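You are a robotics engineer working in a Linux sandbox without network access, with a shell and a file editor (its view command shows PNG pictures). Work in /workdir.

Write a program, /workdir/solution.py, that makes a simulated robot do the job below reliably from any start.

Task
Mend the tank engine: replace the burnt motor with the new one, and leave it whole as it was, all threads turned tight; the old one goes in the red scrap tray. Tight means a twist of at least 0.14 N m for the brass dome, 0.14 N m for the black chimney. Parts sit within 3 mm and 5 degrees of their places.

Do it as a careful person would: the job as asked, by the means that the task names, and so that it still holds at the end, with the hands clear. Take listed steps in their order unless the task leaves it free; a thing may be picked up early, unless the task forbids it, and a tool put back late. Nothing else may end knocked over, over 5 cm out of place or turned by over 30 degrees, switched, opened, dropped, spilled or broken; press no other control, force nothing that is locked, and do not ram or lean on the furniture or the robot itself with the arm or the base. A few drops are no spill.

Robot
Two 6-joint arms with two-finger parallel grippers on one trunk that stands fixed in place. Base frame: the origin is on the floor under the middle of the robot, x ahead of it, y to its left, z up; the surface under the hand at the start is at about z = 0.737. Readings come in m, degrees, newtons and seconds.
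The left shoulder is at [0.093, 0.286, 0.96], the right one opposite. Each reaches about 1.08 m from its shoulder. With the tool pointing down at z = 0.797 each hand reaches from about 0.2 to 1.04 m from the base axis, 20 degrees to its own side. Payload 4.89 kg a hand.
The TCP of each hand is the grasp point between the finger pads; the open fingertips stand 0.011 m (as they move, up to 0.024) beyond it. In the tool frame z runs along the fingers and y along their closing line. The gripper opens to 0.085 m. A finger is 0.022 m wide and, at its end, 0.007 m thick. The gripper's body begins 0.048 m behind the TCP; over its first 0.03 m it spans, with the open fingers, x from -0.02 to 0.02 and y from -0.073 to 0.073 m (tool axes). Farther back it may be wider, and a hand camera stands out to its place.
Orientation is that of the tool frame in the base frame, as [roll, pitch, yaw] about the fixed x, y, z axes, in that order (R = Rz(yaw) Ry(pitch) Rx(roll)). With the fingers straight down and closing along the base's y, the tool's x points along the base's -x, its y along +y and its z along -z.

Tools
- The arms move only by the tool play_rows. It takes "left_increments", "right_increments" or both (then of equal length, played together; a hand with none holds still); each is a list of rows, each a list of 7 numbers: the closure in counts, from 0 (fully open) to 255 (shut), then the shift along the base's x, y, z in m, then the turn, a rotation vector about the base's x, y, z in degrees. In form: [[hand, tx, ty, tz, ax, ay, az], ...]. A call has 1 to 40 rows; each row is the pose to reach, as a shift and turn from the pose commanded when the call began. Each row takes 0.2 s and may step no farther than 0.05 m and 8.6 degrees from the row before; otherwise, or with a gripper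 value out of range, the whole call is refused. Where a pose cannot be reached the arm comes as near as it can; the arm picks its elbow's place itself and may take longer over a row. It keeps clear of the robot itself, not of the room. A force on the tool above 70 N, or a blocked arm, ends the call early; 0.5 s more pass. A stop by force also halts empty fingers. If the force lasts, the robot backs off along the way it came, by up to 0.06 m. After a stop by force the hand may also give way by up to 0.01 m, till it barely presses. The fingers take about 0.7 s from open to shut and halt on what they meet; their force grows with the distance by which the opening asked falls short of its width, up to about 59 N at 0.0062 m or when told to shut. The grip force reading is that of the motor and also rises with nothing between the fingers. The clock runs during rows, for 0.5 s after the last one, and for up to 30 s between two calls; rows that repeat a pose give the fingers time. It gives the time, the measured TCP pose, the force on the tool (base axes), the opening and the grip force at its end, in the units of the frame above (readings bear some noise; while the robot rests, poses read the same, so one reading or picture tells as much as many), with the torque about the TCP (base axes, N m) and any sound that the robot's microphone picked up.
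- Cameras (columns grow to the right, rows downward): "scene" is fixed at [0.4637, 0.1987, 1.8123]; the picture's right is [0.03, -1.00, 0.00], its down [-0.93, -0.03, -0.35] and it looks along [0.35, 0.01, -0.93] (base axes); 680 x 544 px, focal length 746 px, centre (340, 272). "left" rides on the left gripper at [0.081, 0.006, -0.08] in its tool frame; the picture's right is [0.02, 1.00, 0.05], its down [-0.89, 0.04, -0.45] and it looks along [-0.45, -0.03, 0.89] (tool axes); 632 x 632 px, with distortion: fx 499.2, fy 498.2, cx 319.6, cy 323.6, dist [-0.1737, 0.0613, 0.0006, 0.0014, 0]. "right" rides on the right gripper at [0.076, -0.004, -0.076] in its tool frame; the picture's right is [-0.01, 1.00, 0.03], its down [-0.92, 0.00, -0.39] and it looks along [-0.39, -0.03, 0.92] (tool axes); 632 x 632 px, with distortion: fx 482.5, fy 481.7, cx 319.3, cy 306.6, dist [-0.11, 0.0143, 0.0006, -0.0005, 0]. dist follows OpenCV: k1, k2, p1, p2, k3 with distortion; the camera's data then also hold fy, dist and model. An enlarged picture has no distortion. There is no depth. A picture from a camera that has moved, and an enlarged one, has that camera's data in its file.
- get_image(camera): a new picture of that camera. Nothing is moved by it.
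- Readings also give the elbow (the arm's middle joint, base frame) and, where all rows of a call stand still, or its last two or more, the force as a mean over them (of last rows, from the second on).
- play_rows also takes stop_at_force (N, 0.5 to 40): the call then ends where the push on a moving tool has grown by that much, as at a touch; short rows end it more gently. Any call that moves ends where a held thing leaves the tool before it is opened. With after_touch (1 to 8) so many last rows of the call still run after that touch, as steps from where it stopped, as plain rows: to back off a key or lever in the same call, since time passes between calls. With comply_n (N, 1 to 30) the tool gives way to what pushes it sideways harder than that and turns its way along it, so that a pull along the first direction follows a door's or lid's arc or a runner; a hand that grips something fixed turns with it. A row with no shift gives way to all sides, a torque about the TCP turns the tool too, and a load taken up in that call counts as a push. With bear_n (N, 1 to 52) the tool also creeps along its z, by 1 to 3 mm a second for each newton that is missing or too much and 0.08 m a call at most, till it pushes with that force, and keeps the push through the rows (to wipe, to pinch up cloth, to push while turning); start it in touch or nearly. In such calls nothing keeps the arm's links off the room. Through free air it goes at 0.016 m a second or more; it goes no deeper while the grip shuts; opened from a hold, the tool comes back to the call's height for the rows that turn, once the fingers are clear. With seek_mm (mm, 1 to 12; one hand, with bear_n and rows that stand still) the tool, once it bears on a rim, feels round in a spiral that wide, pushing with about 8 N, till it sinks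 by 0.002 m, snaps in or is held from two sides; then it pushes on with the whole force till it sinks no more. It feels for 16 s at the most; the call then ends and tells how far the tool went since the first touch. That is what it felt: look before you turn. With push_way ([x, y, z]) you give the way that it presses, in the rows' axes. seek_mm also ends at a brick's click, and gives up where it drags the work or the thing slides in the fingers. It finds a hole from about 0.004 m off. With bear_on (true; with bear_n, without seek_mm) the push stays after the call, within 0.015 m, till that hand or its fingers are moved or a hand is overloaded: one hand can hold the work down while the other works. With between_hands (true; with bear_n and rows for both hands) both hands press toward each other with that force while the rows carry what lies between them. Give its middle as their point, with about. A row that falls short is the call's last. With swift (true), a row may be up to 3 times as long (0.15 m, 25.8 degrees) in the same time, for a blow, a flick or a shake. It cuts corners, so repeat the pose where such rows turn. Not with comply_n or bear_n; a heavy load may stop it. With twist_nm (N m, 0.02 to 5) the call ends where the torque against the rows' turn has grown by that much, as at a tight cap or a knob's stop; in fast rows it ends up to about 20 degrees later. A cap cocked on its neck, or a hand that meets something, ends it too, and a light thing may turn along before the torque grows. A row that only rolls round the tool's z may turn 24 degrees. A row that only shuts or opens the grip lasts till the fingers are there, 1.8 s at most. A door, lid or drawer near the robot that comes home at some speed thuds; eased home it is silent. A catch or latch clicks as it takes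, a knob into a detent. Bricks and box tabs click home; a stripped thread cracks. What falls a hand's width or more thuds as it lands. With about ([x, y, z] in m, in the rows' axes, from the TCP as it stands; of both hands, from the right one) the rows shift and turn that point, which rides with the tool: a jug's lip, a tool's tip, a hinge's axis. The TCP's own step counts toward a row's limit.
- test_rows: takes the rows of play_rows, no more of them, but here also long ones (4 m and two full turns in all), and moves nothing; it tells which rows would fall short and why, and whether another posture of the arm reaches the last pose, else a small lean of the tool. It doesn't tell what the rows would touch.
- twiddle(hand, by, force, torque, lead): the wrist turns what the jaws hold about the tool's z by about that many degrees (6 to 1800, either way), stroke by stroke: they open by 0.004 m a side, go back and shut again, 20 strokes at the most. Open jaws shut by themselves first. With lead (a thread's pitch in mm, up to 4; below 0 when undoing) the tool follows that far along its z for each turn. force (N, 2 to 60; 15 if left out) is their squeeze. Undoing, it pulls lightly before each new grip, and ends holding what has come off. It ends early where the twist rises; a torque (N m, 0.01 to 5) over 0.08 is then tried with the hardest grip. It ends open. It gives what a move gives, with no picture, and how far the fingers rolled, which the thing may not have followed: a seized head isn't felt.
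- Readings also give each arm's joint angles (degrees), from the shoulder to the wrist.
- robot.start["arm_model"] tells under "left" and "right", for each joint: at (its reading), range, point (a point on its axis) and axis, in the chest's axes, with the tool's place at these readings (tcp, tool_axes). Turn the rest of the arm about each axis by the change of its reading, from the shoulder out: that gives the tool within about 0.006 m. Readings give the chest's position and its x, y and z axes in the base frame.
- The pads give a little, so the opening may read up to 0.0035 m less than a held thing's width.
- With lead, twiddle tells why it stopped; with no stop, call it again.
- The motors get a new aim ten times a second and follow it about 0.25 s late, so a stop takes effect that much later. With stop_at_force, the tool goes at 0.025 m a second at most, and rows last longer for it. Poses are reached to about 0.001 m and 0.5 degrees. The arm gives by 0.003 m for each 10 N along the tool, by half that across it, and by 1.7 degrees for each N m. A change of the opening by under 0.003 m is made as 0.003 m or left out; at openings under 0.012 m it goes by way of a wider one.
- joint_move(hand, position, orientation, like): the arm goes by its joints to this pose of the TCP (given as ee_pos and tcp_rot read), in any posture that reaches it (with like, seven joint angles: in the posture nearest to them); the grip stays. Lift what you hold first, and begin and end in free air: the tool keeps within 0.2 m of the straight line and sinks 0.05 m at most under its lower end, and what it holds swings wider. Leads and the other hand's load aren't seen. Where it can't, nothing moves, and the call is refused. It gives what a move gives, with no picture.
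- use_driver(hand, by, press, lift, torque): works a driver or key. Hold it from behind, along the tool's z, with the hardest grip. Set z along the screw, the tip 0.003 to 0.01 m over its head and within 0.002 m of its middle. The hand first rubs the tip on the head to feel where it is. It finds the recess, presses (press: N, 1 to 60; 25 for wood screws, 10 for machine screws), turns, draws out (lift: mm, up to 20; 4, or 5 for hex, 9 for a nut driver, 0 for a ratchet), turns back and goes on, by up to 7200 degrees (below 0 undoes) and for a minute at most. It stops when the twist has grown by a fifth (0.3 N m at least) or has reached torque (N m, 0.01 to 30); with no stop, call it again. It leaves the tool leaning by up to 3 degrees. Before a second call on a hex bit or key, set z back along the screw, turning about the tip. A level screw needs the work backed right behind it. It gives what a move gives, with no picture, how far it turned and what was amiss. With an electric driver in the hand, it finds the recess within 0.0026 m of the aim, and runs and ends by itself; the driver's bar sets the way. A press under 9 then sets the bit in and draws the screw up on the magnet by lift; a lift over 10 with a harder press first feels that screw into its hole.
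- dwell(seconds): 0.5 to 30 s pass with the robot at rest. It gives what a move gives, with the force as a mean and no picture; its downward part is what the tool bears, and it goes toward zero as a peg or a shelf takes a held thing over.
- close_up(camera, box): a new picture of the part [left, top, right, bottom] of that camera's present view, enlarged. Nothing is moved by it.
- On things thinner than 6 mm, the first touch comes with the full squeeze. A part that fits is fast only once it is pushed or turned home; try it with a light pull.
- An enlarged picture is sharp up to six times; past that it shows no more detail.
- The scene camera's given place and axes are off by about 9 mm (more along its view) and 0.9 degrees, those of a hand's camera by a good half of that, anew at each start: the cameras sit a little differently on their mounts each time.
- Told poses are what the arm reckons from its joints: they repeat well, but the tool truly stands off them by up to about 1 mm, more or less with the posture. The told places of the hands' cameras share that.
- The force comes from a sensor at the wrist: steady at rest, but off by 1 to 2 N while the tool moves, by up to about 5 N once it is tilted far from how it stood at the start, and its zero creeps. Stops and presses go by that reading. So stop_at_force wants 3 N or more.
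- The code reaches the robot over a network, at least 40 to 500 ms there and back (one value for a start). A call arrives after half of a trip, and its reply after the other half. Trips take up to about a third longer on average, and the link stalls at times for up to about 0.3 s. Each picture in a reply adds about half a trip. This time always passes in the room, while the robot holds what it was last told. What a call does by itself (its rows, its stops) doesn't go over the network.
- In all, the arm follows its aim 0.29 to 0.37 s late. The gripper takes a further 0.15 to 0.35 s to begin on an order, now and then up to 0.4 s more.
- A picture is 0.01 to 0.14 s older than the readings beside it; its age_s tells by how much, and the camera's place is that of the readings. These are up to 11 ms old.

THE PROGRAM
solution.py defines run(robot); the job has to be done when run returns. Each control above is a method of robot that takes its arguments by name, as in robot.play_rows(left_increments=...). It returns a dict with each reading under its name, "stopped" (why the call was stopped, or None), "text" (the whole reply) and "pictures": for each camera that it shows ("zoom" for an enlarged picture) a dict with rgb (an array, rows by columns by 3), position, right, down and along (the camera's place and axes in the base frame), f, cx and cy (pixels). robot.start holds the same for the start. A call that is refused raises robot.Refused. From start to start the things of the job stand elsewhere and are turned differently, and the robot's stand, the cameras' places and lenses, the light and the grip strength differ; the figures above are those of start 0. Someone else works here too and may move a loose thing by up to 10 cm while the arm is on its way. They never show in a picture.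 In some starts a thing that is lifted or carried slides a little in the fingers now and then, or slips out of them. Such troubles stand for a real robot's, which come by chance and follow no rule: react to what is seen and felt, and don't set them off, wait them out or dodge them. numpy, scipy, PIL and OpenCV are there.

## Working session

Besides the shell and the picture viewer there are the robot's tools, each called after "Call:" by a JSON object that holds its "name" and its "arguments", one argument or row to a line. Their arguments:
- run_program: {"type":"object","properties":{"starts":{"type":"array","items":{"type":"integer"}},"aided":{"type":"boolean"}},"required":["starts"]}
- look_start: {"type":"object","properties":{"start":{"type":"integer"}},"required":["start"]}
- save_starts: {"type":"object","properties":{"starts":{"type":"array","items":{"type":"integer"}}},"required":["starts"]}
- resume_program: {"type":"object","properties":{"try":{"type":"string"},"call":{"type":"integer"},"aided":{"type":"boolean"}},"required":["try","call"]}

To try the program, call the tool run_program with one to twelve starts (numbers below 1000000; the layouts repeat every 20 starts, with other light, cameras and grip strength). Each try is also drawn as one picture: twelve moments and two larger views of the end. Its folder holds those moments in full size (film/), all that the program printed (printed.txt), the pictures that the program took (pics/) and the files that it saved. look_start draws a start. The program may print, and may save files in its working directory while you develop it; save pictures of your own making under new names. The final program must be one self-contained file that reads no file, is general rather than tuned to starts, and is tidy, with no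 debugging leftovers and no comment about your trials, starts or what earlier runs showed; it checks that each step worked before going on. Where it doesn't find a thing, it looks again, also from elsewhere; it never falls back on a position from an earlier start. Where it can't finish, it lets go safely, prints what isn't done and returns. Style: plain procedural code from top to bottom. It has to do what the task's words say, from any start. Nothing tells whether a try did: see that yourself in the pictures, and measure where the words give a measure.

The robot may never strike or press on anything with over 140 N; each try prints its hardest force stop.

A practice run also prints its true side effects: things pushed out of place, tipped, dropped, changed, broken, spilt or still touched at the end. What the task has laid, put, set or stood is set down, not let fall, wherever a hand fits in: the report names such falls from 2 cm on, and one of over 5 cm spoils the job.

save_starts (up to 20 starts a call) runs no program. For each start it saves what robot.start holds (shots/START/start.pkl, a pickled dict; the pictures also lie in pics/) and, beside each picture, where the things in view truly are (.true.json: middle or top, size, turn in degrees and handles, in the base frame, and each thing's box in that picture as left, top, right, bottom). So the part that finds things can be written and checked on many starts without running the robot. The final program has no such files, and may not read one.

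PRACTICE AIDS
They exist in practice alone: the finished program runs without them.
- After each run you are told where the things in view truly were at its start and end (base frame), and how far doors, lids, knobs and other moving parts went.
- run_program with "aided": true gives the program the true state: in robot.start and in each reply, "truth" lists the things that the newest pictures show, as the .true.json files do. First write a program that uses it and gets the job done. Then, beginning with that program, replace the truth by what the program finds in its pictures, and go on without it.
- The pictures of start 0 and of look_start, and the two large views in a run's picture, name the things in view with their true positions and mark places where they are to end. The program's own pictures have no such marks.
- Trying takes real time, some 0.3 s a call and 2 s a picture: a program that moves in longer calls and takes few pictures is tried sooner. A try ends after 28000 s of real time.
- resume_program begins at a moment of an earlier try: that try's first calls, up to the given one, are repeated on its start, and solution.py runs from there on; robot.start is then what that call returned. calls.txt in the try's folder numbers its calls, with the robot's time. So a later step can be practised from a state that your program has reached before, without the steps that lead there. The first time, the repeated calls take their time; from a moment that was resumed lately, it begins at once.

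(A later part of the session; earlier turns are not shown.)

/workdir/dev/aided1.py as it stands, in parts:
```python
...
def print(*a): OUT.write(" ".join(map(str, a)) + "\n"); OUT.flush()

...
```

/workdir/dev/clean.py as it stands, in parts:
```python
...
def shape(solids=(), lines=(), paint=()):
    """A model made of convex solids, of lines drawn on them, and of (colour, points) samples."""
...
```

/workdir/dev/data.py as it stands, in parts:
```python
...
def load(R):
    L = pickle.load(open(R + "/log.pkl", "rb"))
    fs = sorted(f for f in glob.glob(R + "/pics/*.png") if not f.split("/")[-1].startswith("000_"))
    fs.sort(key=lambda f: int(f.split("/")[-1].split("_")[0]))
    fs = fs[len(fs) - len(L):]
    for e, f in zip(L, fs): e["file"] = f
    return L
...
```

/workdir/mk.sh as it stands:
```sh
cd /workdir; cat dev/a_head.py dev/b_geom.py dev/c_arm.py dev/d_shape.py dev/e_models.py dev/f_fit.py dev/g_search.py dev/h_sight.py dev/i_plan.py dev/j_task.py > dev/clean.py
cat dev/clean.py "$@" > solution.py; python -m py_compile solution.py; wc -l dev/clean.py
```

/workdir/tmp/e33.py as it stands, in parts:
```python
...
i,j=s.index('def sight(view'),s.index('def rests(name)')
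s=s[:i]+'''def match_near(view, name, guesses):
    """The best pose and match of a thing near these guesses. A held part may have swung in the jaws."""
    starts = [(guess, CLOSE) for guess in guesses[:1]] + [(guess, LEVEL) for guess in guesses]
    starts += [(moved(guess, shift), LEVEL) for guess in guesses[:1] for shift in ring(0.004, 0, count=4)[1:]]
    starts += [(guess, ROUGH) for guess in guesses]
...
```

Call:
{"name": "run_program", "arguments": {
  "starts": [140,141,142,143,144,145,146,147,155,159]
}}

```text
start 140: the program ran to its end; ended at 622 s after 295 calls; force stops 0; side effects: none; picture: runs/030_start140/film.png
truly, at the start (base frame, m): new motor middle [0.78, -0.102, 0.761], turned 21.0 degrees; saddle tank boiler middle [0.815, 0.176, 0.828], turned -75.0 degrees; brass dome middle [0.806, 0.209, 0.867], turned 55.0 degrees; black chimney middle [0.828, 0.126, 0.872], turned -75.0 degrees; engine scrap top [0.808, 0.504, 0.755], turned -125.0 degrees; tank engine chassis middle [0.808, 0.201, 0.816], turned -75.0 degrees; red scrap tray middle [0.808, 0.504, 0.763], turned -125.0 degrees; engine project board middle [0.827, 0.206, 0.767], turned -75.0 degrees
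truly, at the end (base frame, m): saddle tank boiler middle [0.814, 0.177, 0.828], turned -76.0 degrees; brass dome middle [0.806, 0.21, 0.866], turned -114.0 degrees; black chimney middle [0.827, 0.127, 0.872], turned 82.0 degrees; burnt motor middle [0.807, 0.506, 0.765], turned -75.0 degrees; engine scrap top [0.808, 0.504, 0.755], turned -125.0 degrees
The engine is mended, both nuts are tight and the burnt motor is in the scrap tray.

start 141: the program ran to its end; ended at 671 s after 328 calls; force stops 0; side effects: none; picture: runs/030_start141/film.png
truly, at the start (base frame, m): new motor middle [0.604, -0.366, 0.756], turned -135.0 degrees; saddle tank boiler middle [0.698, -0.129, 0.821], turned -93.0 degrees; brass dome middle [0.7, -0.096, 0.858], turned -93.0 degrees; black chimney middle [0.695, -0.178, 0.864], turned -164.0 degrees; engine scrap top [0.788, 0.162, 0.75], turned 56.0 degrees; tank engine chassis middle [0.7, -0.104, 0.81], turned -93.0 degrees; red scrap tray middle [0.788, 0.162, 0.758], turned 56.0 degrees; engine project board middle [0.719, -0.105, 0.762], turned -93.0 degrees; blue club t-shirt middle [0.952, -0.596, 0.77], its own corners (two of the hem, then the upper outer ends) [[1.031, -0.612, 0.734], [0.945, -0.622, 0.734], [0.938, -0.495, 0.734], [1.002, -0.674, 0.734]], the middle of its top edge [0.87, -0.53, 0.734], 16% lying open
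truly, at the end (base frame, m): saddle tank boiler middle [0.698, -0.13, 0.821], turned -93.0 degrees; brass dome middle [0.7, -0.097, 0.858], turned -59.0 degrees; black chimney middle [0.695, -0.179, 0.864], turned -81.0 degrees; burnt motor middle [0.789, 0.164, 0.76], turned -93.0 degrees; engine scrap top [0.788, 0.162, 0.75], turned 56.0 degrees
The engine is mended, both nuts are tight and the burnt motor is in the scrap tray.

start 142: the program ran to its end; ended at 627 s after 321 calls; force stops 0; side effects: none; picture: runs/030_start142/film.png
truly, at the start (base frame, m): new motor middle [0.709, -0.339, 0.759], turned -97.0 degrees; saddle tank boiler middle [0.832, -0.158, 0.824], turned -101.0 degrees; brass dome middle [0.839, -0.126, 0.861], turned -101.0 degrees; black chimney middle [0.823, -0.206, 0.867], turned 48.0 degrees; engine scrap top [0.951, 0.123, 0.753], turned -57.0 degrees
truly, at the end (base frame, m): saddle tank boiler middle [0.832, -0.158, 0.824], turned -101.0 degrees; brass dome middle [0.838, -0.126, 0.861], turned -98.0 degrees; black chimney middle [0.822, -0.207, 0.867], turned 88.0 degrees; burnt motor middle [0.95, 0.124, 0.763], turned -146.0 degrees; engine scrap top [0.951, 0.123, 0.753], turned -57.0 degrees
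The engine is mended, both nuts are tight and the burnt motor is in the scrap tray.

start 143: the program ran to its end; ended at 780 s after 374 calls; force stops 0; side effects: none; picture: runs/030_start143/film.png
truly, at the start (base frame, m): new motor middle [0.712, -0.357, 0.77], turned 79.0 degrees; saddle tank boiler middle [0.767, -0.154, 0.832], turned -98.0 degrees; brass dome middle [0.771, -0.122, 0.868], turned -98.0 degrees; black chimney middle [0.76, -0.201, 0.874], turned 131.0 degrees; engine scrap top [0.88, 0.108, 0.764], turned 170.0 degrees
truly, at the end (base frame, m): saddle tank boiler middle [0.766, -0.154, 0.832], turned -99.0 degrees; brass dome middle [0.771, -0.122, 0.868], turned 127.0 degrees; black chimney middle [0.759, -0.201, 0.874], turned 2.0 degrees; burnt motor middle [0.882, 0.109, 0.773], turned -99.0 degrees; engine scrap top [0.88, 0.108, 0.764], turned 170.0 degrees
The engine is mended, both nuts are tight and the burnt motor is in the scrap tray.

start 144: the program ran to its end; ended at 748 s after 353 calls; force stops 0; side effects: none; picture: runs/030_start144/film.png
truly, at the start (base frame, m): new motor middle [0.728, -0.212, 0.758], turned 121.0 degrees; saddle tank boiler middle [0.754, -0.012, 0.823], turned -91.0 degrees; brass dome middle [0.754, 0.021, 0.86], turned -91.0 degrees; black chimney middle [0.753, -0.062, 0.866], turned -91.0 degrees; engine scrap top [0.839, 0.289, 0.751], turned -89.0 degrees; red scrap tray middle [0.839, 0.289, 0.759], turned -89.0 degrees; tank engine chassis middle [0.754, 0.013, 0.812], turned -91.0 degrees; engine project board middle [0.774, 0.013, 0.763], turned -91.0 degrees
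truly, at the end (base frame, m): saddle tank boiler middle [0.754, -0.013, 0.823], turned -91.0 degrees; brass dome middle [0.754, 0.021, 0.86], turned 31.0 degrees; black chimney middle [0.753, -0.062, 0.866], turned 42.0 degrees; burnt motor middle [0.84, 0.29, 0.761], turned -135.0 degrees; engine scrap top [0.839, 0.289, 0.751], turned -89.0 degrees
The engine is mended, both nuts are tight and the burnt motor is in the scrap tray.

start 145: the program ran to its end; ended at 1138 s after 471 calls; force stops 0; side effects: none; picture: runs/030_start145/film.png
truly, at the start (base frame, m): new motor middle [0.723, -0.447, 0.77], turned 51.0 degrees; saddle tank boiler middle [0.774, -0.253, 0.836], turned -105.0 degrees; brass dome middle [0.782, -0.22, 0.874], turned -34.0 degrees; black chimney middle [0.761, -0.302, 0.88], turned -105.0 degrees; engine scrap top [0.91, 0.009, 0.763], turned -69.0 degrees; tank engine chassis middle [0.78, -0.228, 0.824], turned -105.0 degrees
truly, at the end (base frame, m): brass clamp bar middle [0.772, -0.26, 0.836], turned -105.0 degrees; saddle tank boiler middle [0.773, -0.252, 0.836], turned -105.0 degrees; brass dome middle [0.782, -0.22, 0.874], turned -13.0 degrees; black chimney middle [0.76, -0.301, 0.88], turned -60.0 degrees; burnt motor middle [0.913, 0.011, 0.774], turned 120.0 degrees; engine scrap top [0.91, 0.009, 0.763], turned -69.0 degrees
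The engine is mended, both nuts are tight and the burnt motor is in the scrap tray.

start 146: the program ran to its end; ended at 528 s after 305 calls; force stops 0; side effects: none; picture: runs/030_start146/film.png
truly, at the start (base frame, m): new motor middle [0.738, -0.229, 0.77], turned -12.0 degrees; saddle tank boiler middle [0.757, 0.027, 0.836], turned -77.0 degrees; brass dome middle [0.749, 0.06, 0.873], turned -77.0 degrees; black chimney middle [0.768, -0.022, 0.88], turned 173.0 degrees; engine scrap top [0.763, 0.33, 0.764], turned 127.0 degrees; red scrap tray middle [0.763, 0.33, 0.771], turned 127.0 degrees; tank engine chassis middle [0.751, 0.052, 0.824], turned -77.0 degrees
truly, at the end (base frame, m): saddle tank boiler middle [0.756, 0.027, 0.835], turned -77.0 degrees; brass dome middle [0.749, 0.06, 0.873], turned -143.0 degrees; black chimney middle [0.767, -0.022, 0.879], turned 112.0 degrees; burnt motor middle [0.764, 0.332, 0.774], turned -77.0 degrees; engine scrap top [0.763, 0.33, 0.764], turned 127.0 degrees
The engine is mended, both nuts are tight and the burnt motor is in the scrap tray.

start 147: the program ran to its end; ended at 772 s after 369 calls; force stops 0; side effects: none; picture: runs/030_start147/film.png
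truly, at the start (base frame, m): new motor middle [0.711, -0.123, 0.767], turned 150.0 degrees; saddle tank boiler middle [0.745, 0.11, 0.834], turned -81.0 degrees; brass dome middle [0.74, 0.144, 0.874], turned -139.0 degrees; black chimney middle [0.753, 0.06, 0.879], turned -81.0 degrees; engine scrap top [0.804, 0.409, 0.761], turned -159.0 degrees; tank engine chassis middle [0.741, 0.136, 0.823], turned -81.0 degrees
truly, at the end (base frame, m): saddle tank boiler middle [0.745, 0.111, 0.834], turned -82.0 degrees; brass dome middle [0.74, 0.145, 0.873], turned -21.0 degrees; black chimney middle [0.752, 0.061, 0.879], turned -168.0 degrees; burnt motor middle [0.805, 0.411, 0.771], turned -81.0 degrees; engine scrap top [0.804, 0.409, 0.761], turned -159.0 degrees
The engine is mended, both nuts are tight and the burnt motor is in the scrap tray.

start 155: the program ran to its end; ended at 601 s after 310 calls; force stops 0; side effects: none; picture: runs/030_start155/film.png
truly, at the start (base frame, m): new motor middle [0.764, -0.048, 0.767], turned 31.0 degrees; saddle tank boiler middle [0.728, 0.172, 0.826], turned -76.0 degrees; brass dome middle [0.72, 0.202, 0.863], turned -76.0 degrees; black chimney middle [0.739, 0.125, 0.868], turned -148.0 degrees; engine scrap top [0.744, 0.454, 0.761], turned 22.0 degrees; red scrap tray middle [0.744, 0.454, 0.769], turned 22.0 degrees; tank engine chassis middle [0.722, 0.196, 0.816], turned -76.0 degrees
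truly, at the end (base frame, m): saddle tank boiler middle [0.726, 0.171, 0.826], turned -80.0 degrees; brass dome middle [0.72, 0.202, 0.863], turned -5.0 degrees; black chimney middle [0.734, 0.124, 0.867], turned -34.0 degrees; burnt motor middle [0.744, 0.456, 0.771], turned -75.0 degrees; engine scrap top [0.744, 0.454, 0.761], turned 22.0 degrees
The engine is mended, both nuts are tight and the burnt motor is in the scrap tray.

start 159: the program ran to its end; ended at 643 s after 311 calls; force stops 0; side effects: none; picture: runs/030_start159/film.png
truly, at the start (base frame, m): new motor middle [0.71, -0.182, 0.752], turned -2.0 degrees; saddle tank boiler middle [0.852, 0.024, 0.828], turned -88.0 degrees; brass dome middle [0.851, 0.056, 0.865], turned 145.0 degrees; black chimney middle [0.854, -0.023, 0.87], turned -88.0 degrees; engine scrap top [0.9, 0.318, 0.759], turned -94.0 degrees; tank engine chassis middle [0.851, 0.049, 0.817], turned -88.0 degrees; red scrap tray middle [0.9, 0.318, 0.767], turned -94.0 degrees; engine project board middle [0.87, 0.05, 0.771], turned -88.0 degrees
truly, at the end (base frame, m): brass clamp bar middle [0.852, 0.016, 0.828], turned -88.0 degrees; saddle tank boiler middle [0.852, 0.024, 0.828], turned -88.0 degrees; brass dome middle [0.851, 0.057, 0.864], turned -64.0 degrees; black chimney middle [0.853, -0.023, 0.87], turned -19.0 degrees; burnt motor middle [0.9, 0.318, 0.769], turned -88.0 degrees; engine scrap top [0.9, 0.318, 0.759], turned -94.0 degrees
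The engine is mended, both nuts are tight and the burnt motor is in the scrap tray.
```

View /workdir/runs/030_start155/film.png

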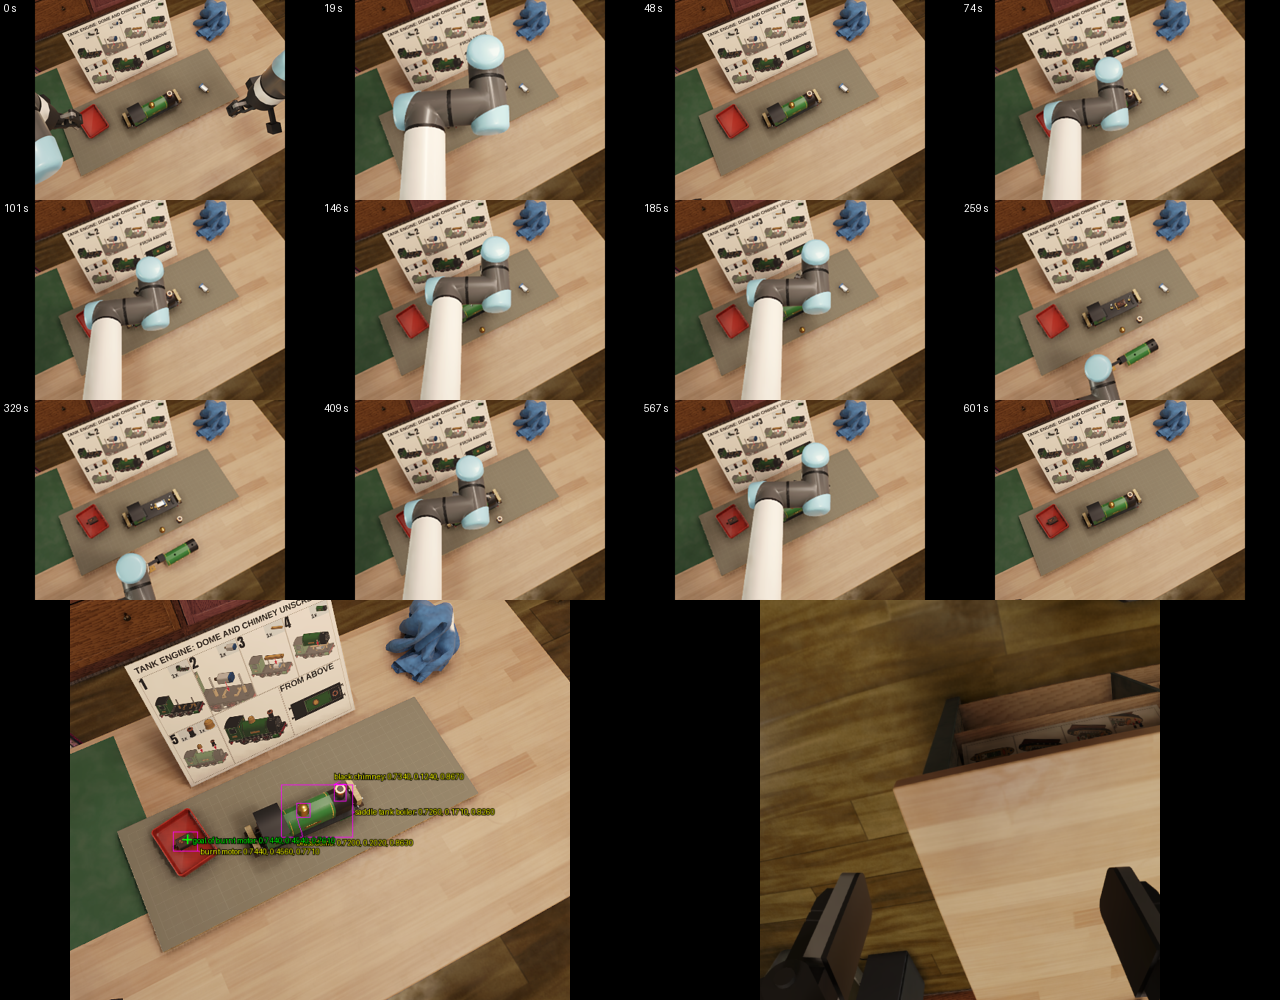

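View /workdir/runs/030_start145/film.png

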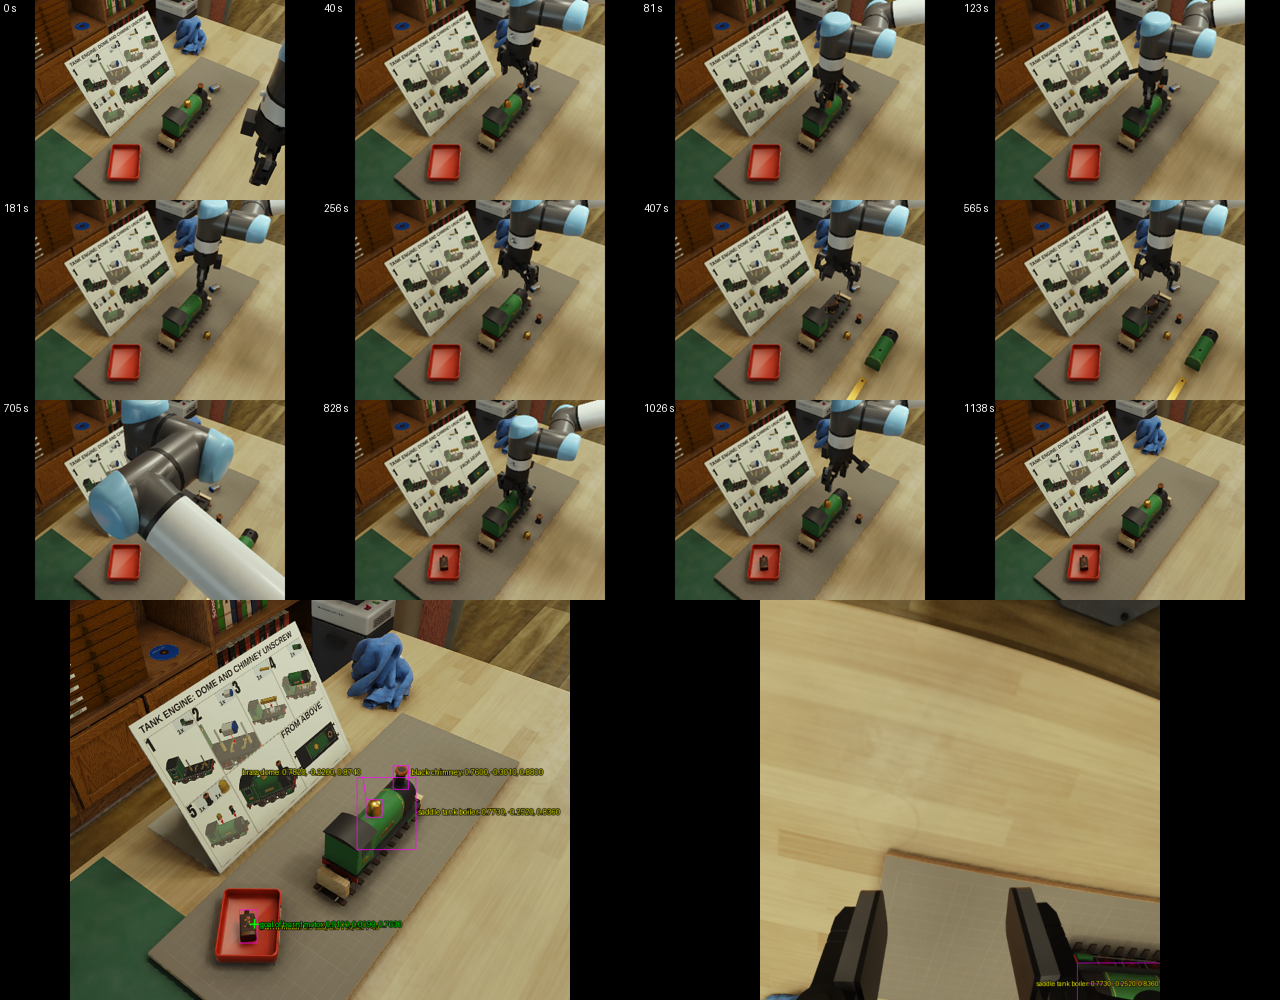

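```bash
cd /workdir && ls runs/030_start155 runs/030_start155/film; ls runs/030_start155/pics | grep png | tr '\n' ' '; python - <<'EOF'
import pickle
c=pickle.load(open('runs/030_start155/calls.pkl','rb'))
print(type(c), len(c)); print(str(c if isinstance(c,dict) else c[0])[:600])
EOF
cat dev/z_log.py
```

```text
runs/030_start155:
calls.txt
film
film.png
pics
printed.txt
solution.py

runs/030_start155/film:
00_0s.png
01_19s.png
02_48s.png
03_74s.png
04_101s.png
05_146s.png
06_185s.png
07_259s.png
08_329s.png
09_409s.png
10_567s.png
11_601s.png
000_left.png 000_right.png 000_scene.png 002_left.png 004_left.png 007_right.png 009_right.png 013_scene.png 017_left.png 020_left.png 023_left.png 025_left.png 028_scene.png 031_left.png 034_scene.png 038_right.png 039_zoom.png 043_left.png 044_zoom.png 079_zoom.png 081_left.png 084_left.png 086_left.png 088_left.png 089_zoom.png 119_zoom.png 121_left.png 124_left.png 126_left.png 128_left.png 142_left.png 144_left.png 157_left.png 159_left.png 160_zoom.png 168_left.png 173_zoom.png 176_zoom.png 184_left.png 186_left.png 187_zoom.png 193_left.png 194_zoom.png 197_left.png 204_left.png 206_left.png 207_left.png 214_left.png 216_left.png 222_left.png 225_left.png 226_left.png 233_left.png 236_zoom.png 243_left.png 245_left.png 246_zoom.png 290_left.png 291_zoom.png 293_left.png 295_left.png 297_left.png 299_zoom.png 307_left.png 309_left.png 310_zoom.png 353_left.png 354_zoom.png 

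# ================= development logging (not part of the final program)
import pickle, traceback, time as _time
_OUT = open("out.txt", "w"); _VIEWS = []; _CALLS = []; _TR = {}
_TRUE = {"dome": "brass dome", "chimney": "black chimney", "boiler": "saddle tank boiler", "bar": "brass clamp bar", "burnt motor": "burnt motor", "new motor": "new motor", "engine": "tank engine chassis", "tray": "red scrap tray"}
def _log(*a): _OUT.write("%6.1f " % state["readings"]["clock"] + " ".join(map(str, a)) + "\n"); _OUT.flush()
def _fp(P): return "None" if P is None else "(%.1f %.1f %.1f | yaw %.1f tilt %.1f)" % (*(P[:3, 3] * 1000), heading(P), angle_between(P[:3, 2], UP))
def _wrap(name, after=None, before=None):
    f = globals()[name]
    def g(*a, **k):
        if before: before(*a, **k)
        r = f(*a, **k)
        if after: after(r, *a, **k)
        return r
    globals()[name] = g
def _seen(v, cam, *a):
    v["n"] = len(_VIEWS)
    _VIEWS.append(dict(view={k: x for k, x in v.items() if k not in ("rgb", "smooth", "screens")}, cam=cam, places=dict(places), held=dict(held), state={k: (dict(x) if isinstance(x, dict) else x) for k, x in state.items() if k not in ("robot", "readings")},
                       readings={k: x for k, x in state["readings"].items() if k not in ("pictures", "text", "truth", "arm_model")}, fits=[]))
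_wrap("look", _seen); _wrap("look_closely", _seen)
def _bm(r, view, name, starts):
    guesses=[starts[0][0]]
    _VIEWS[view["n"]]["fits"].append((name, guesses[0], r[0], r[1]))
    _log("    v%d %s match %.2f" % (view["n"], name, r[1]), _fp(r[0]), "d", _fp(None if r[0] is None else inverse(guesses[0]) @ r[0]), "HELD" if name == held.get("name") else "")
_PEND = []; _IN = [False]
_wrap("best_match", lambda r, v, n, st: st and (_PEND.append((r, v, n, st)) if _IN[0] else _bm(r, v, n, st)))
def _s0(*a): _IN[0] = True; _PEND.clear()
def _s1(r, *a):
    _IN[0] = False; k = int(len(_PEND) > 1 and _PEND[1][0][1] > _PEND[0][0][1] + 0.12); _bm(*_PEND[k])
    if len(_PEND) > 1 and _PEND[1][0][1] > max(0.6, _PEND[0][0][1] + 0.03): _log("Error rival", a[1], "%.2f %.2f" % (_PEND[0][0][1], _PEND[1][0][1]))
_wrap("sight", _s1, _s0)
def _pl(r, hand, rows, **k):
    x = state["readings"]
    ex = [l for l in x["text"].split("\n") if not l.startswith(("left_", "right_", "chest", "clock", "left joints", "right joints")) and "as much as was asked" not in l]
    _CALLS.append(dict({q: v for q, v in x.items() if q not in ("pictures", "text")}, hand=hand, rows=rows, limits=k))
    if ex: _log("      TEXT", hand, k, reading(hand, "force"), " / ".join(ex)[:220])
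_wrap("play", _pl)
_wrap("bring", None, lambda *a: _log("BRING", a))
_wrap("find", lambda r, *a: _log("  FOUND", a[0], _fp(inverse(places.get("bench", np.eye(4))) @ places[a[0]])), lambda *a: _log("  FIND", a))
_wrap("choose_grip", lambda r, *a: _log("  grip", r["hand"], _fp(r["grasp"] @ FINGERS_DOWN), r["gap"]) if r else _log("Error no grip"))
_wrap("take", lambda r, *a: _log("  take", r))
_wrap("insert", lambda r, p: _log("  lower engine", r, held and "short %.1f" % (1000 * off_seat(held["name"], places[held["name"]])[2, 3])))
_wrap("set_down", lambda r, p, t: _log("  lower down", _fp(inverse(places["bench"]) @ p), r, held and "short %.1f" % (1000 * (places[held["name"]] - p)[2, 3])))
_wrap("is_at", lambda r, n, a: _log("  is_at", n, a, r, _fp(off_seat(n, places[n])) if a == "engine" else _fp(inverse(places[a]) @ places[n])))
_wrap("calibrate", lambda r, h: _log("calibrated", h, _fp(inverse(state["told mount"][h]) @ state["mount"][h])))
_wrap("check_engine", lambda r: _log("checked", _fp(inverse(places["bench"]) @ places["engine"]), state["twisted"]))
_wrap("tighten", lambda r, g, t: _log("  tighten", r, np.round(sorted(t)[-9:], 2)))
_wrap("survey_engine", lambda r: _log("surveyed", _fp(places["engine"]), state["scale"]))
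_wrap("spin", lambda r, h, a, lead=0, *x, **k: lead and _log("      roll %.0f" % a, r, "room %.0f" % wrist_room(h)[0], reading(h, "force"), reading(h, "moment"), reading(h, "gripper_width")))
_wrap("comes_off", lambda r, h: _log("      comes_off", r))
_wrap("screw_down", lambda r, g: _log("  screwed", r, [round(c[g["hand"] + "_moment"][2], 2) for c in _CALLS[-14:]]))
_run = run
def run(robot):
    t = _time.process_time()
    try: _run(robot)
    except Exception: _log(traceback.format_exc()); print(traceback.format_exc()[-600:])
    finally:
        _log("END cpu %.0f views %d calls %d" % (_time.process_time() - t, len(_VIEWS), len(_CALLS)))
        pickle.dump(_VIEWS, open("log.pkl", "wb")); pickle.dump(_CALLS, open("calls.pkl", "wb"))
_wrap("drag", lambda r, g, s: _log("Error dragged", g["name"], s.round(3)))
_wrap("make_room", None, lambda n: _log("Error make_room", n))Traceback (most recent call last):
  File "<stdin>", line 2, in <module>
FileNotFoundError: [Errno 2] No such file or directory: 'runs/030_start155/calls.pkl'
```

```bash
cd /workdir && grep -v play_rows runs/030_start145/calls.txt | awk '{printf "%s@%s:%s ", $1,$2,substr($4,1,5)}'; echo; cat dev/mont.py; python - <<'EOF'
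import cv2,numpy as np
R='runs/030_start155/'
ims=[cv2.imread(R+p) for p in ('film/00_0s.png','film/11_601s.png')]
print(ims[0].shape)
h,w=ims[0].shape[:2]
ims=[cv2.resize(i[int(h*.38):int(h*.72),int(w*.32):int(w*.62)],(500,453),interpolation=cv2.INTER_CUBIC) for i in ims]
top=np.hstack(ims+[np.zeros_like(ims[0])])
b=np.hstack([cv2.resize(cv2.imread(R+'pics/'+p),(500,500)) for p in ('025_left.png','297_left.png','353_left.png')])
cv2.imwrite('tmp/a.png',np.vstack([top,b]))
EOF
```

```text
2@2.3:get_i 4@4.7:get_i 6@7.5:get_i 8@10.0:get_i 11@16.6:get_i 14@25.9:get_i 16@34.5:get_i 18@40.3:get_i 20@44.1:get_i 22@48.3:get_i 25@55.8:get_i 27@61.0:get_i 30@66.5:get_i 31@70.1:close 33@74.7:get_i 34@75.5:close 64@150.9:close 66@155.5:get_i 68@161.3:get_i 70@165.4:get_i 72@168.6:get_i 73@169.4:close 103@246.0:close 105@250.5:get_i 107@256.6:get_i 109@260.4:get_i 111@264.8:get_i 123@290.6:get_i 125@294.7:get_i 136@318.3:get_i 138@325.0:get_i 139@325.8:close 147@343.8:get_i 148@351.8:close 150@356.9:get_i 152@362.9:get_i 154@366.9:get_i 156@373.9:close 164@394.7:get_i 165@402.0:close 167@407.8:get_i 169@413.9:get_i 171@417.8:get_i 173@425.6:close 181@447.2:get_i 182@454.9:close 184@460.5:get_i 186@466.6:get_i 188@470.4:get_i 190@478.0:close 198@499.9:get_i 199@507.5:close 201@513.1:get_i 203@519.1:get_i 205@523.0:get_i 207@530.7:close 215@552.1:get_i 216@559.8:close 218@565.3:get_i 220@571.3:get_i 222@575.0:get_i 224@580.6:close 232@600.9:get_i 233@607.9:close 235@613.2:get_i 237@619.2:get_i 239@623.0:get_i 241@631.9:close 252@655.7:close 254@664.9:get_i 256@670.6:get_i 258@674.4:get_i 261@683.7:close 268@699.6:get_i 270@705.5:get_i 276@721.5:close 279@734.0:close 286@751.1:get_i 288@753.8:get_i 289@754.7:close 295@765.3:get_i 296@766.3:close 298@771.2:get_i 305@784.6:get_i 307@786.8:get_i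 308@787.6:get_i 314@799.2:get_i 316@803.7:get_i 323@817.0:get_i 325@819.3:get_i 326@820.1:get_i 333@834.2:get_i 334@835.0:get_i 341@850.4:get_i 343@856.0:close 352@871.7:get_i 353@875.3:close 355@880.3:get_i 357@886.2:get_i 359@890.3:get_i 361@894.5:close 368@906.7:get_i 370@909.0:get_i 371@909.8:close 377@918.5:get_i 378@919.3:close 416@1008.2:get_i 417@1009.0:close 419@1016.3:get_i 421@1022.1:get_i 423@1026.0:get_i 425@1030.1:close 432@1043.0:get_i 434@1045.3:get_i 435@1046.1:close 469@1132.6:get_i 470@1133.6:close 
import sys, cv2, numpy as np
# usage: mont.py out cols size files...
out, cols, size = sys.argv[1], int(sys.argv[2]), int(sys.argv[3])
ims=[]
for f in sys.argv[4:]:
    im=cv2.imread(f)
    s=size/max(im.shape[:2])
    im=cv2.resize(im,None,fx=s,fy=s,interpolation=cv2.INTER_AREA if s<1 else cv2.INTER_CUBIC)
    c=np.zeros((size,size,3),np.uint8); c[:im.shape[0],:im.shape[1]]=im[:size,:size]
    cv2.putText(c,'/'.join(f.split('/')[-3::2])[-32:],(3,14),0,0.45,(255,255,0),1)
    ims.append(c)
while len(ims)%cols: ims.append(np.zeros_like(ims[0]))
cv2.imwrite(out,np.vstack([np.hstack(ims[i:i+cols]) for i in range(0,len(ims),cols)]))
(400, 640, 3)
```

View /workdir/tmp/a.png

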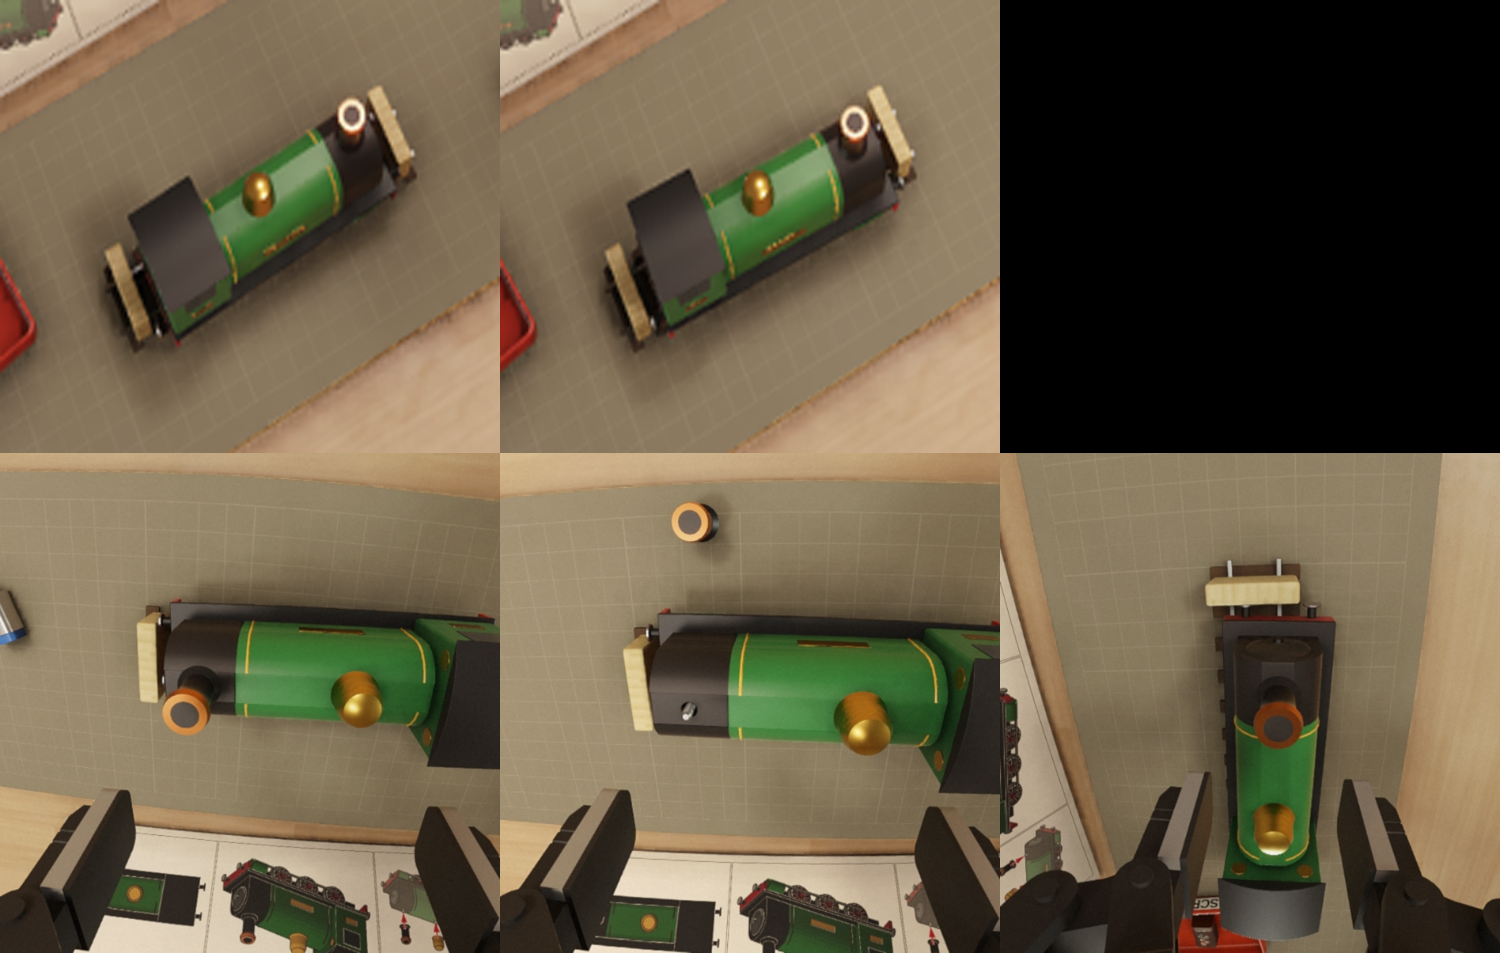

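```bash
cd /workdir && P=runs/030_start145/pics; ls $P | grep zoom.png | tr '\n' ' '; python dev/mont.py tmp/m.png 5 310 $(ls $P/*zoom.png | sed -n 6,20p)
```

```text
040_zoom.png 044_zoom.png 084_zoom.png 094_zoom.png 131_zoom.png 172_zoom.png 182_zoom.png 191_zoom.png 201_zoom.png 210_zoom.png 220_zoom.png 229_zoom.png 239_zoom.png 248_zoom.png 258_zoom.png 267_zoom.png 277_zoom.png 286_zoom.png 297_zoom.png 307_zoom.png 323_zoom.png 326_zoom.png 337_zoom.png 344_zoom.png 393_zoom.png 404_zoom.png 412_zoom.png 422_zoom.png 430_zoom.png 470_zoom.png 479_zoom.png 489_zoom.png 525_zoom.png 
```

View /workdir/tmp/m.png

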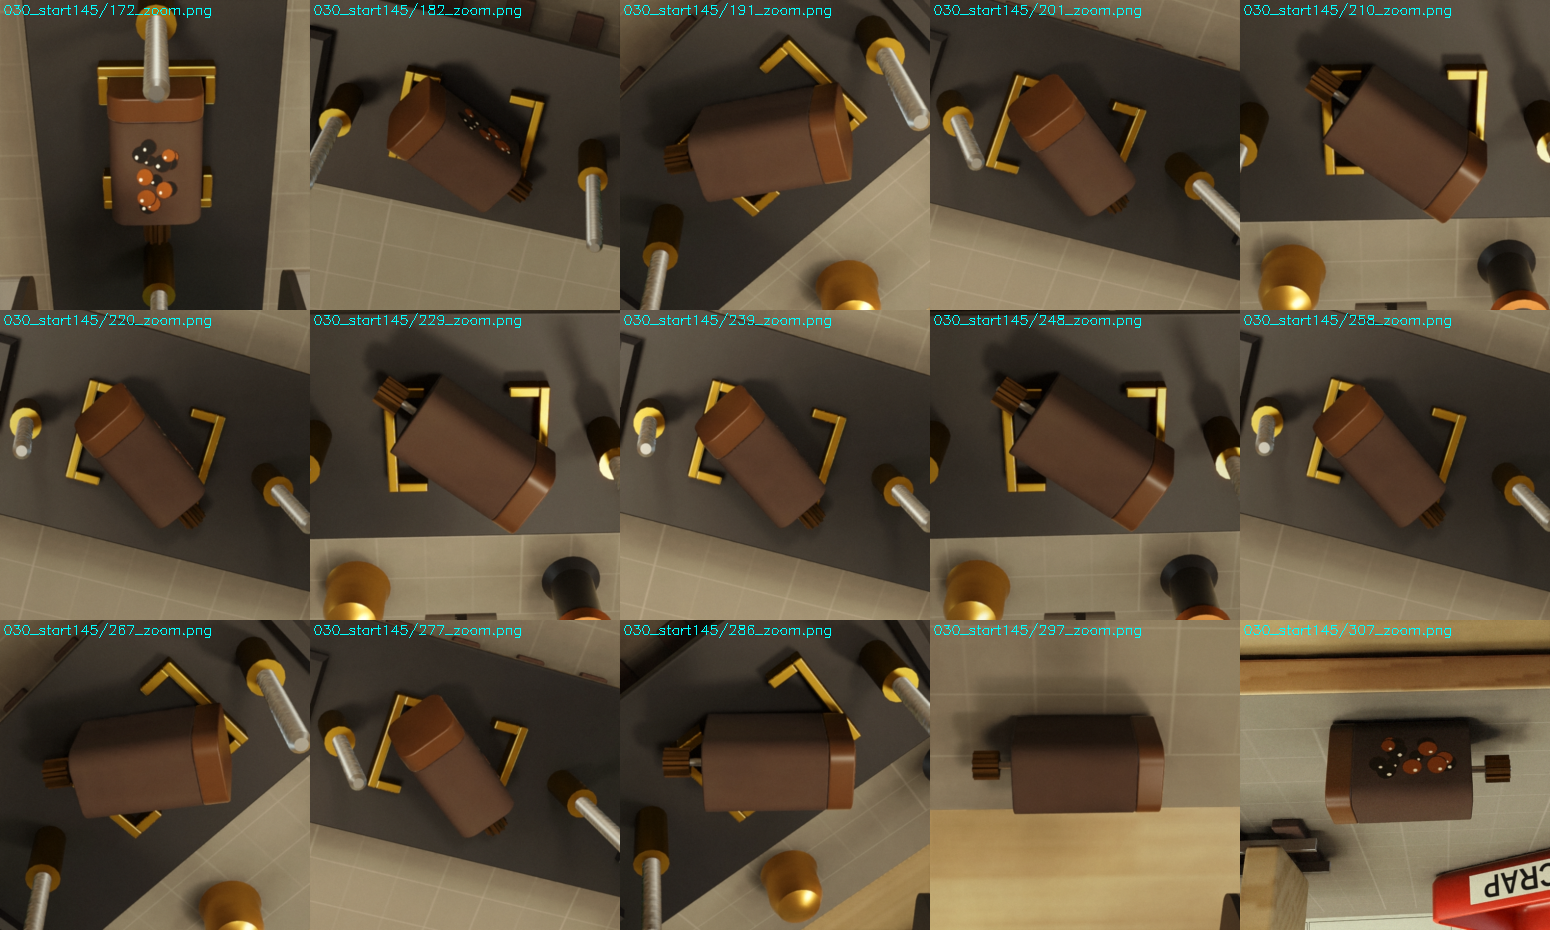

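```bash
cd /workdir && cat dev/c_arm.py; sed -n 138,166p runs/030_start145/calls.txt | tr '\n' ';'; sed -n 240,253p runs/030_start145/calls.txt | tr '\n' ';'
```

```text
# ---------------------------------------------------------------- the arms

def reading(hand, name):
    return np.array(state["readings"][hand + "_" + name], float)


def tool(hand):
    roll, pitch, yaw = reading(hand, "tcp_rot")
    return frame(reading(hand, "ee_pos"), yaw, pitch, roll)


def other(hand):
    return HANDS[1 - HANDS.index(hand)]


def arm_base(hand):
    return np.array(state["robot"].start["arm_model"][hand]["point"][0][:2])


def nearest_hand(spot):
    return min(HANDS, key=lambda hand: length(arm_base(hand) - spot))


def arm_pose(hand, joints):
    """The tool's pose at these joint angles, how each joint moves it, and where the joints are."""
    model = state["robot"].start["arm_model"][hand]
    chain = frame(state["readings"]["chest position"])
    axes, points = [], []
    for j in JOINTS:
        axis, point = np.array(model["axis"][j]), np.array(model["point"][j])
        axes.append(chain[:3, :3] @ axis)
        points.append(carry(chain, point))
        link = moved(np.eye(4), turn=axis * (joints[j] - model["at"][j]))
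        link[:3, 3] = point - link[:3, :3] @ point
        chain = chain @ link
    tip = np.eye(4)
    tip[:3, :3], tip[:3, 3] = np.array(model["tool_axes"]).T, model["tcp"]
    pose = chain @ tip
    return pose, np.hstack([np.cross(axes, pose[:3, 3] - np.array(points)), axes]).T, np.array(points)


def joints_for(hand, pose, joints=None, spare=0):
    """Joint angles that reach the pose, the wrist's roll unbounded; None if it is out of reach."""
    joints = np.array(state["robot"].start["arm_model"][hand]["at"] if joints is None else joints)
    now, rates, _ = arm_pose(hand, joints)
    joints[6] += heading(inverse(now) @ pose) * np.sign(rates[3:, 5] @ now[:3, 2])
    for _ in range(30):
        now, rates, _ = arm_pose(hand, joints)
        miss = np.r_[pose[:3, 3] - now[:3, 3], np.radians(turn_between(now, pose))]
        if length(miss) < 2e-4:
            return joints if abs(joints[3] - 82) < 76 - spare and abs(joints[5] - 90) < 75 - spare else None
        step = np.linalg.solve(rates.T @ rates + 1e-5 * np.eye(6), rates.T @ miss)
        joints[JOINTS] += np.degrees(step) * min(1.0, 0.4 / np.abs(step).max())
    return None


def can_reach(hand, *poses, spare=0):
    """Whether the hand reaches these poses, with so many degrees to spare in its joints."""
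    for pose in poses:
        joints = joints_for(hand, pose, spare=spare)
        if joints is None or abs((joints[6] + 180) % 360 - 180) > WRIST_LIMIT + 4 - spare / 4:
            return False
    return True


def wrist_room(hand):
    """How far the downward tool can still roll: (clockwise, anticlockwise), seen from above."""
    joints = reading(hand, "joint angles")
    angle = joints[6] * np.sign(arm_pose(hand, joints)[1][5, 5])
    return WRIST_LIMIT + angle, WRIST_LIMIT - angle


def row(hand, shift=(0, 0, 0), turn=(0, 0, 0)):
    closure = 255 * (1 - np.clip(state["opening"][hand] / FULL_OPENING, 0, 1))
    return [int(round(closure)), *map(float, shift), *map(float, turn)]


def play(hand, rows, **limits):
    """Play rows with one hand; tell whether the call was stopped."""
    reply = state["robot"].play_rows(**{hand + "_increments": rows}, **limits)
    state["readings"] = reply
    if held:
        places[held["name"]] = tool(held["hand"]) @ inverse(held["grasp"])
    return bool(reply["stopped"])


def set_jaws(hand, opening):
    state["opening"][hand] = opening
    play(hand, [row(hand)])
    return float(reading(hand, "gripper_width"))


def slide(hand, shift, pace=0.02, **limits):
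    """Shift the tool in a straight line, by at most pace in a row."""
    count = int(np.clip(np.ceil(length(shift) / pace), 1, 40))
    return play(hand, [row(hand, np.asarray(shift) * (k + 1) / count) for k in range(count)], **limits)


def slide_to(hand, pose, pace=0.02, **limits):
    return slide(hand, (pose - tool(hand))[:3, 3], pace, **limits)


def leg(hand, first, last, joints, pace):
    """Poses from first to last, rolling the way that the wrist allows, and the joints at the end."""
    joints = joints_for(hand, last, joints)
    if joints is None:
        raise RuntimeError("a pose is out of the %s arm's reach" % hand)
    tilt = unit(np.cross(first[:3, 2], last[:3, 2])) * angle_between(first[:3, 2], last[:3, 2])
    roll = heading(inverse(moved(first, turn=tilt)) @ last)
    wraps = 360 * np.round(joints[6] / 360)
    joints[6] -= wraps
    roll -= wraps * np.sign(arm_pose(hand, joints)[1][3:, 5] @ last[:3, 2])
    shift = last[:3, 3] - first[:3, 3]
    count = int(np.ceil(max(1, length(shift) / pace, np.hypot(roll, length(tilt)) / 8.4)))
    shares = np.arange(1, count + 1) / count
    return [moved(first @ frame(yaw=roll * s), shift * s, tilt * s) for s in shares], joints


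def glide(hand, *waypoints, pace=0.04):
    """Move the tool through free air along straight legs; tell whether it was stopped."""
    begin, joints = tool(hand), reading(hand, "joint angles")
    path = [begin]
    for waypoint in waypoints:
        poses, joints = leg(hand, path[-1], waypoint, joints, pace)
        path += poses
    path.append(path[-1])
    for k in range(0, len(path) - 1, 40):
        rows = [row(hand, pose[:3, 3] - path[k][:3, 3], turn_between(path[k], pose))
                for pose in path[k + 1:k + 41]]
        if play(hand, rows):
            return True
    return False


def settle(hand, pose):
    """Go to a pose that has to be met exactly; tell whether the move was stopped."""
    for _ in range(2):
        now = tool(hand)
        if length(pose[:3, 3] - now[:3, 3]) > 0.0003 or length(turn_between(now, pose)) > 0.35:
            if glide(hand, pose, pace=0.02):
                return True
    return False


def within_reach(hand, pose):
    """The pose, drawn in toward the arm's base as far as need be."""
    inward = unit(np.r_[arm_base(hand) - pose[:2, 3], 0])
    for _ in range(80):
        if joints_for(hand, pose, spare=8) is not None:
            break
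        pose = moved(pose, 0.005 * inward)
    return pose


def aloft(hand, pose):
    """The pose raised to the height at which a load clears the engine."""
    return within_reach(hand, moved(pose, UP * max(0.0, state["safe height"] - pose[2, 3])))


def rest_pose(hand):
    return hand_down([0.40, 0.50 if hand == "left" else -0.50, 1.05], 180)


def retire(hand):
    """Take a hand out of the way."""
    if length(tool(hand)[:3, 3] - rest_pose(hand)[:3, 3]) > 0.02:
        glide(hand, aloft(hand, tool(hand)), rest_pose(hand), pace=0.048)


def travel(hand, goal):
    """Go up, across and down to a pose in free air; tell whether the move was stopped."""
    retire(other(hand))
    now = tool(hand)
    if length((goal - now)[:2, 3]) < 0.02 and length(turn_between(now, goal)) < 20:
        return glide(hand, goal)
    route = [now]
    for pose in (aloft(hand, now), aloft(hand, goal), goal):
        if np.abs(pose - route[-1]).max() > 1e-6:
            route.append(pose)
    return glide(hand, *route[1:])
138 325.0 s get_image;139 325.8 s close_up;140 328.2 s play_rows;141 330.4 s play_rows;142 332.3 s play_rows;143 333.9 s play_rows;144 338.0 s play_rows;145 341.1 s play_rows;146 343.4 s play_rows;147 343.8 s get_image;148 351.8 s close_up;149 356.5 s play_rows;150 356.9 s get_image;151 362.5 s play_rows;152 362.9 s get_image;153 366.5 s play_rows;154 366.9 s get_image;155 373.4 s play_rows;156 373.9 s close_up;157 376.3 s play_rows;158 377.8 s play_rows;159 380.1 s play_rows;160 385.3 s play_rows;161 387.4 s play_rows;162 392.1 s play_rows;163 394.3 s play_rows;164 394.7 s get_image;165 402.0 s close_up;166 407.4 s play_rows;240 631.5 s play_rows;241 631.9 s close_up;242 634.2 s play_rows;243 635.7 s play_rows;244 638.0 s play_rows;245 639.6 s play_rows;246 641.2 s play_rows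;247 646.4 s play_rows;248 648.3 s play_rows;249 651.6 s play_rows;250 653.2 s play_rows;251 655.4 s play_rows;252 655.7 s close_up;253 664.5 s play_rows;
```

```bash
cd /workdir && sh mk.sh dev/z_log.py
```

```text
1525 dev/clean.py
```

Call:
{"name": "run_program", "arguments": {
  "starts": [145,155]
}}

```text
start 145: the program ran to its end; ended at 824 s after 362 calls; force stops 0; side effects: none; picture: runs/031_start145/film.png
truly, at the start (base frame, m): new motor middle [0.723, -0.447, 0.77], turned 51.0 degrees; saddle tank boiler middle [0.774, -0.253, 0.836], turned -105.0 degrees; brass dome middle [0.782, -0.22, 0.874], turned -34.0 degrees; black chimney middle [0.761, -0.302, 0.88], turned -105.0 degrees; engine scrap top [0.91, 0.009, 0.763], turned -69.0 degrees; tank engine chassis middle [0.78, -0.228, 0.824], turned -105.0 degrees
truly, at the end (base frame, m): saddle tank boiler middle [0.772, -0.254, 0.836], turned -105.0 degrees; brass dome middle [0.782, -0.221, 0.874], turned 2.0 degrees; black chimney middle [0.76, -0.302, 0.88], turned -62.0 degrees; burnt motor middle [0.908, 0.011, 0.774], turned -105.0 degrees; engine scrap top [0.91, 0.009, 0.763], turned -69.0 degrees
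The engine is mended, both nuts are tight and the burnt motor is in the scrap tray.

start 155: the program ran to its end; ended at 600 s after 309 calls; force stops 0; side effects: none; picture: runs/031_start155/film.png
truly, at the start (base frame, m): new motor middle [0.764, -0.048, 0.767], turned 31.0 degrees; saddle tank boiler middle [0.728, 0.172, 0.826], turned -76.0 degrees; brass dome middle [0.72, 0.202, 0.863], turned -76.0 degrees; black chimney middle [0.739, 0.125, 0.868], turned -148.0 degrees; engine scrap top [0.744, 0.454, 0.761], turned 22.0 degrees; red scrap tray middle [0.744, 0.454, 0.769], turned 22.0 degrees; tank engine chassis middle [0.722, 0.196, 0.816], turned -76.0 degrees
truly, at the end (base frame, m): saddle tank boiler middle [0.722, 0.169, 0.826], turned -77.0 degrees; brass dome middle [0.715, 0.2, 0.862], turned -2.0 degrees; black chimney middle [0.733, 0.122, 0.867], turned -29.0 degrees; burnt motor middle [0.743, 0.457, 0.771], turned -75.0 degrees; engine scrap top [0.744, 0.454, 0.761], turned 22.0 degrees; red scrap tray middle [0.744, 0.454, 0.769], turned 22.0 degrees
The engine is mended, both nuts are tight and the burnt motor is in the scrap tray.
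```

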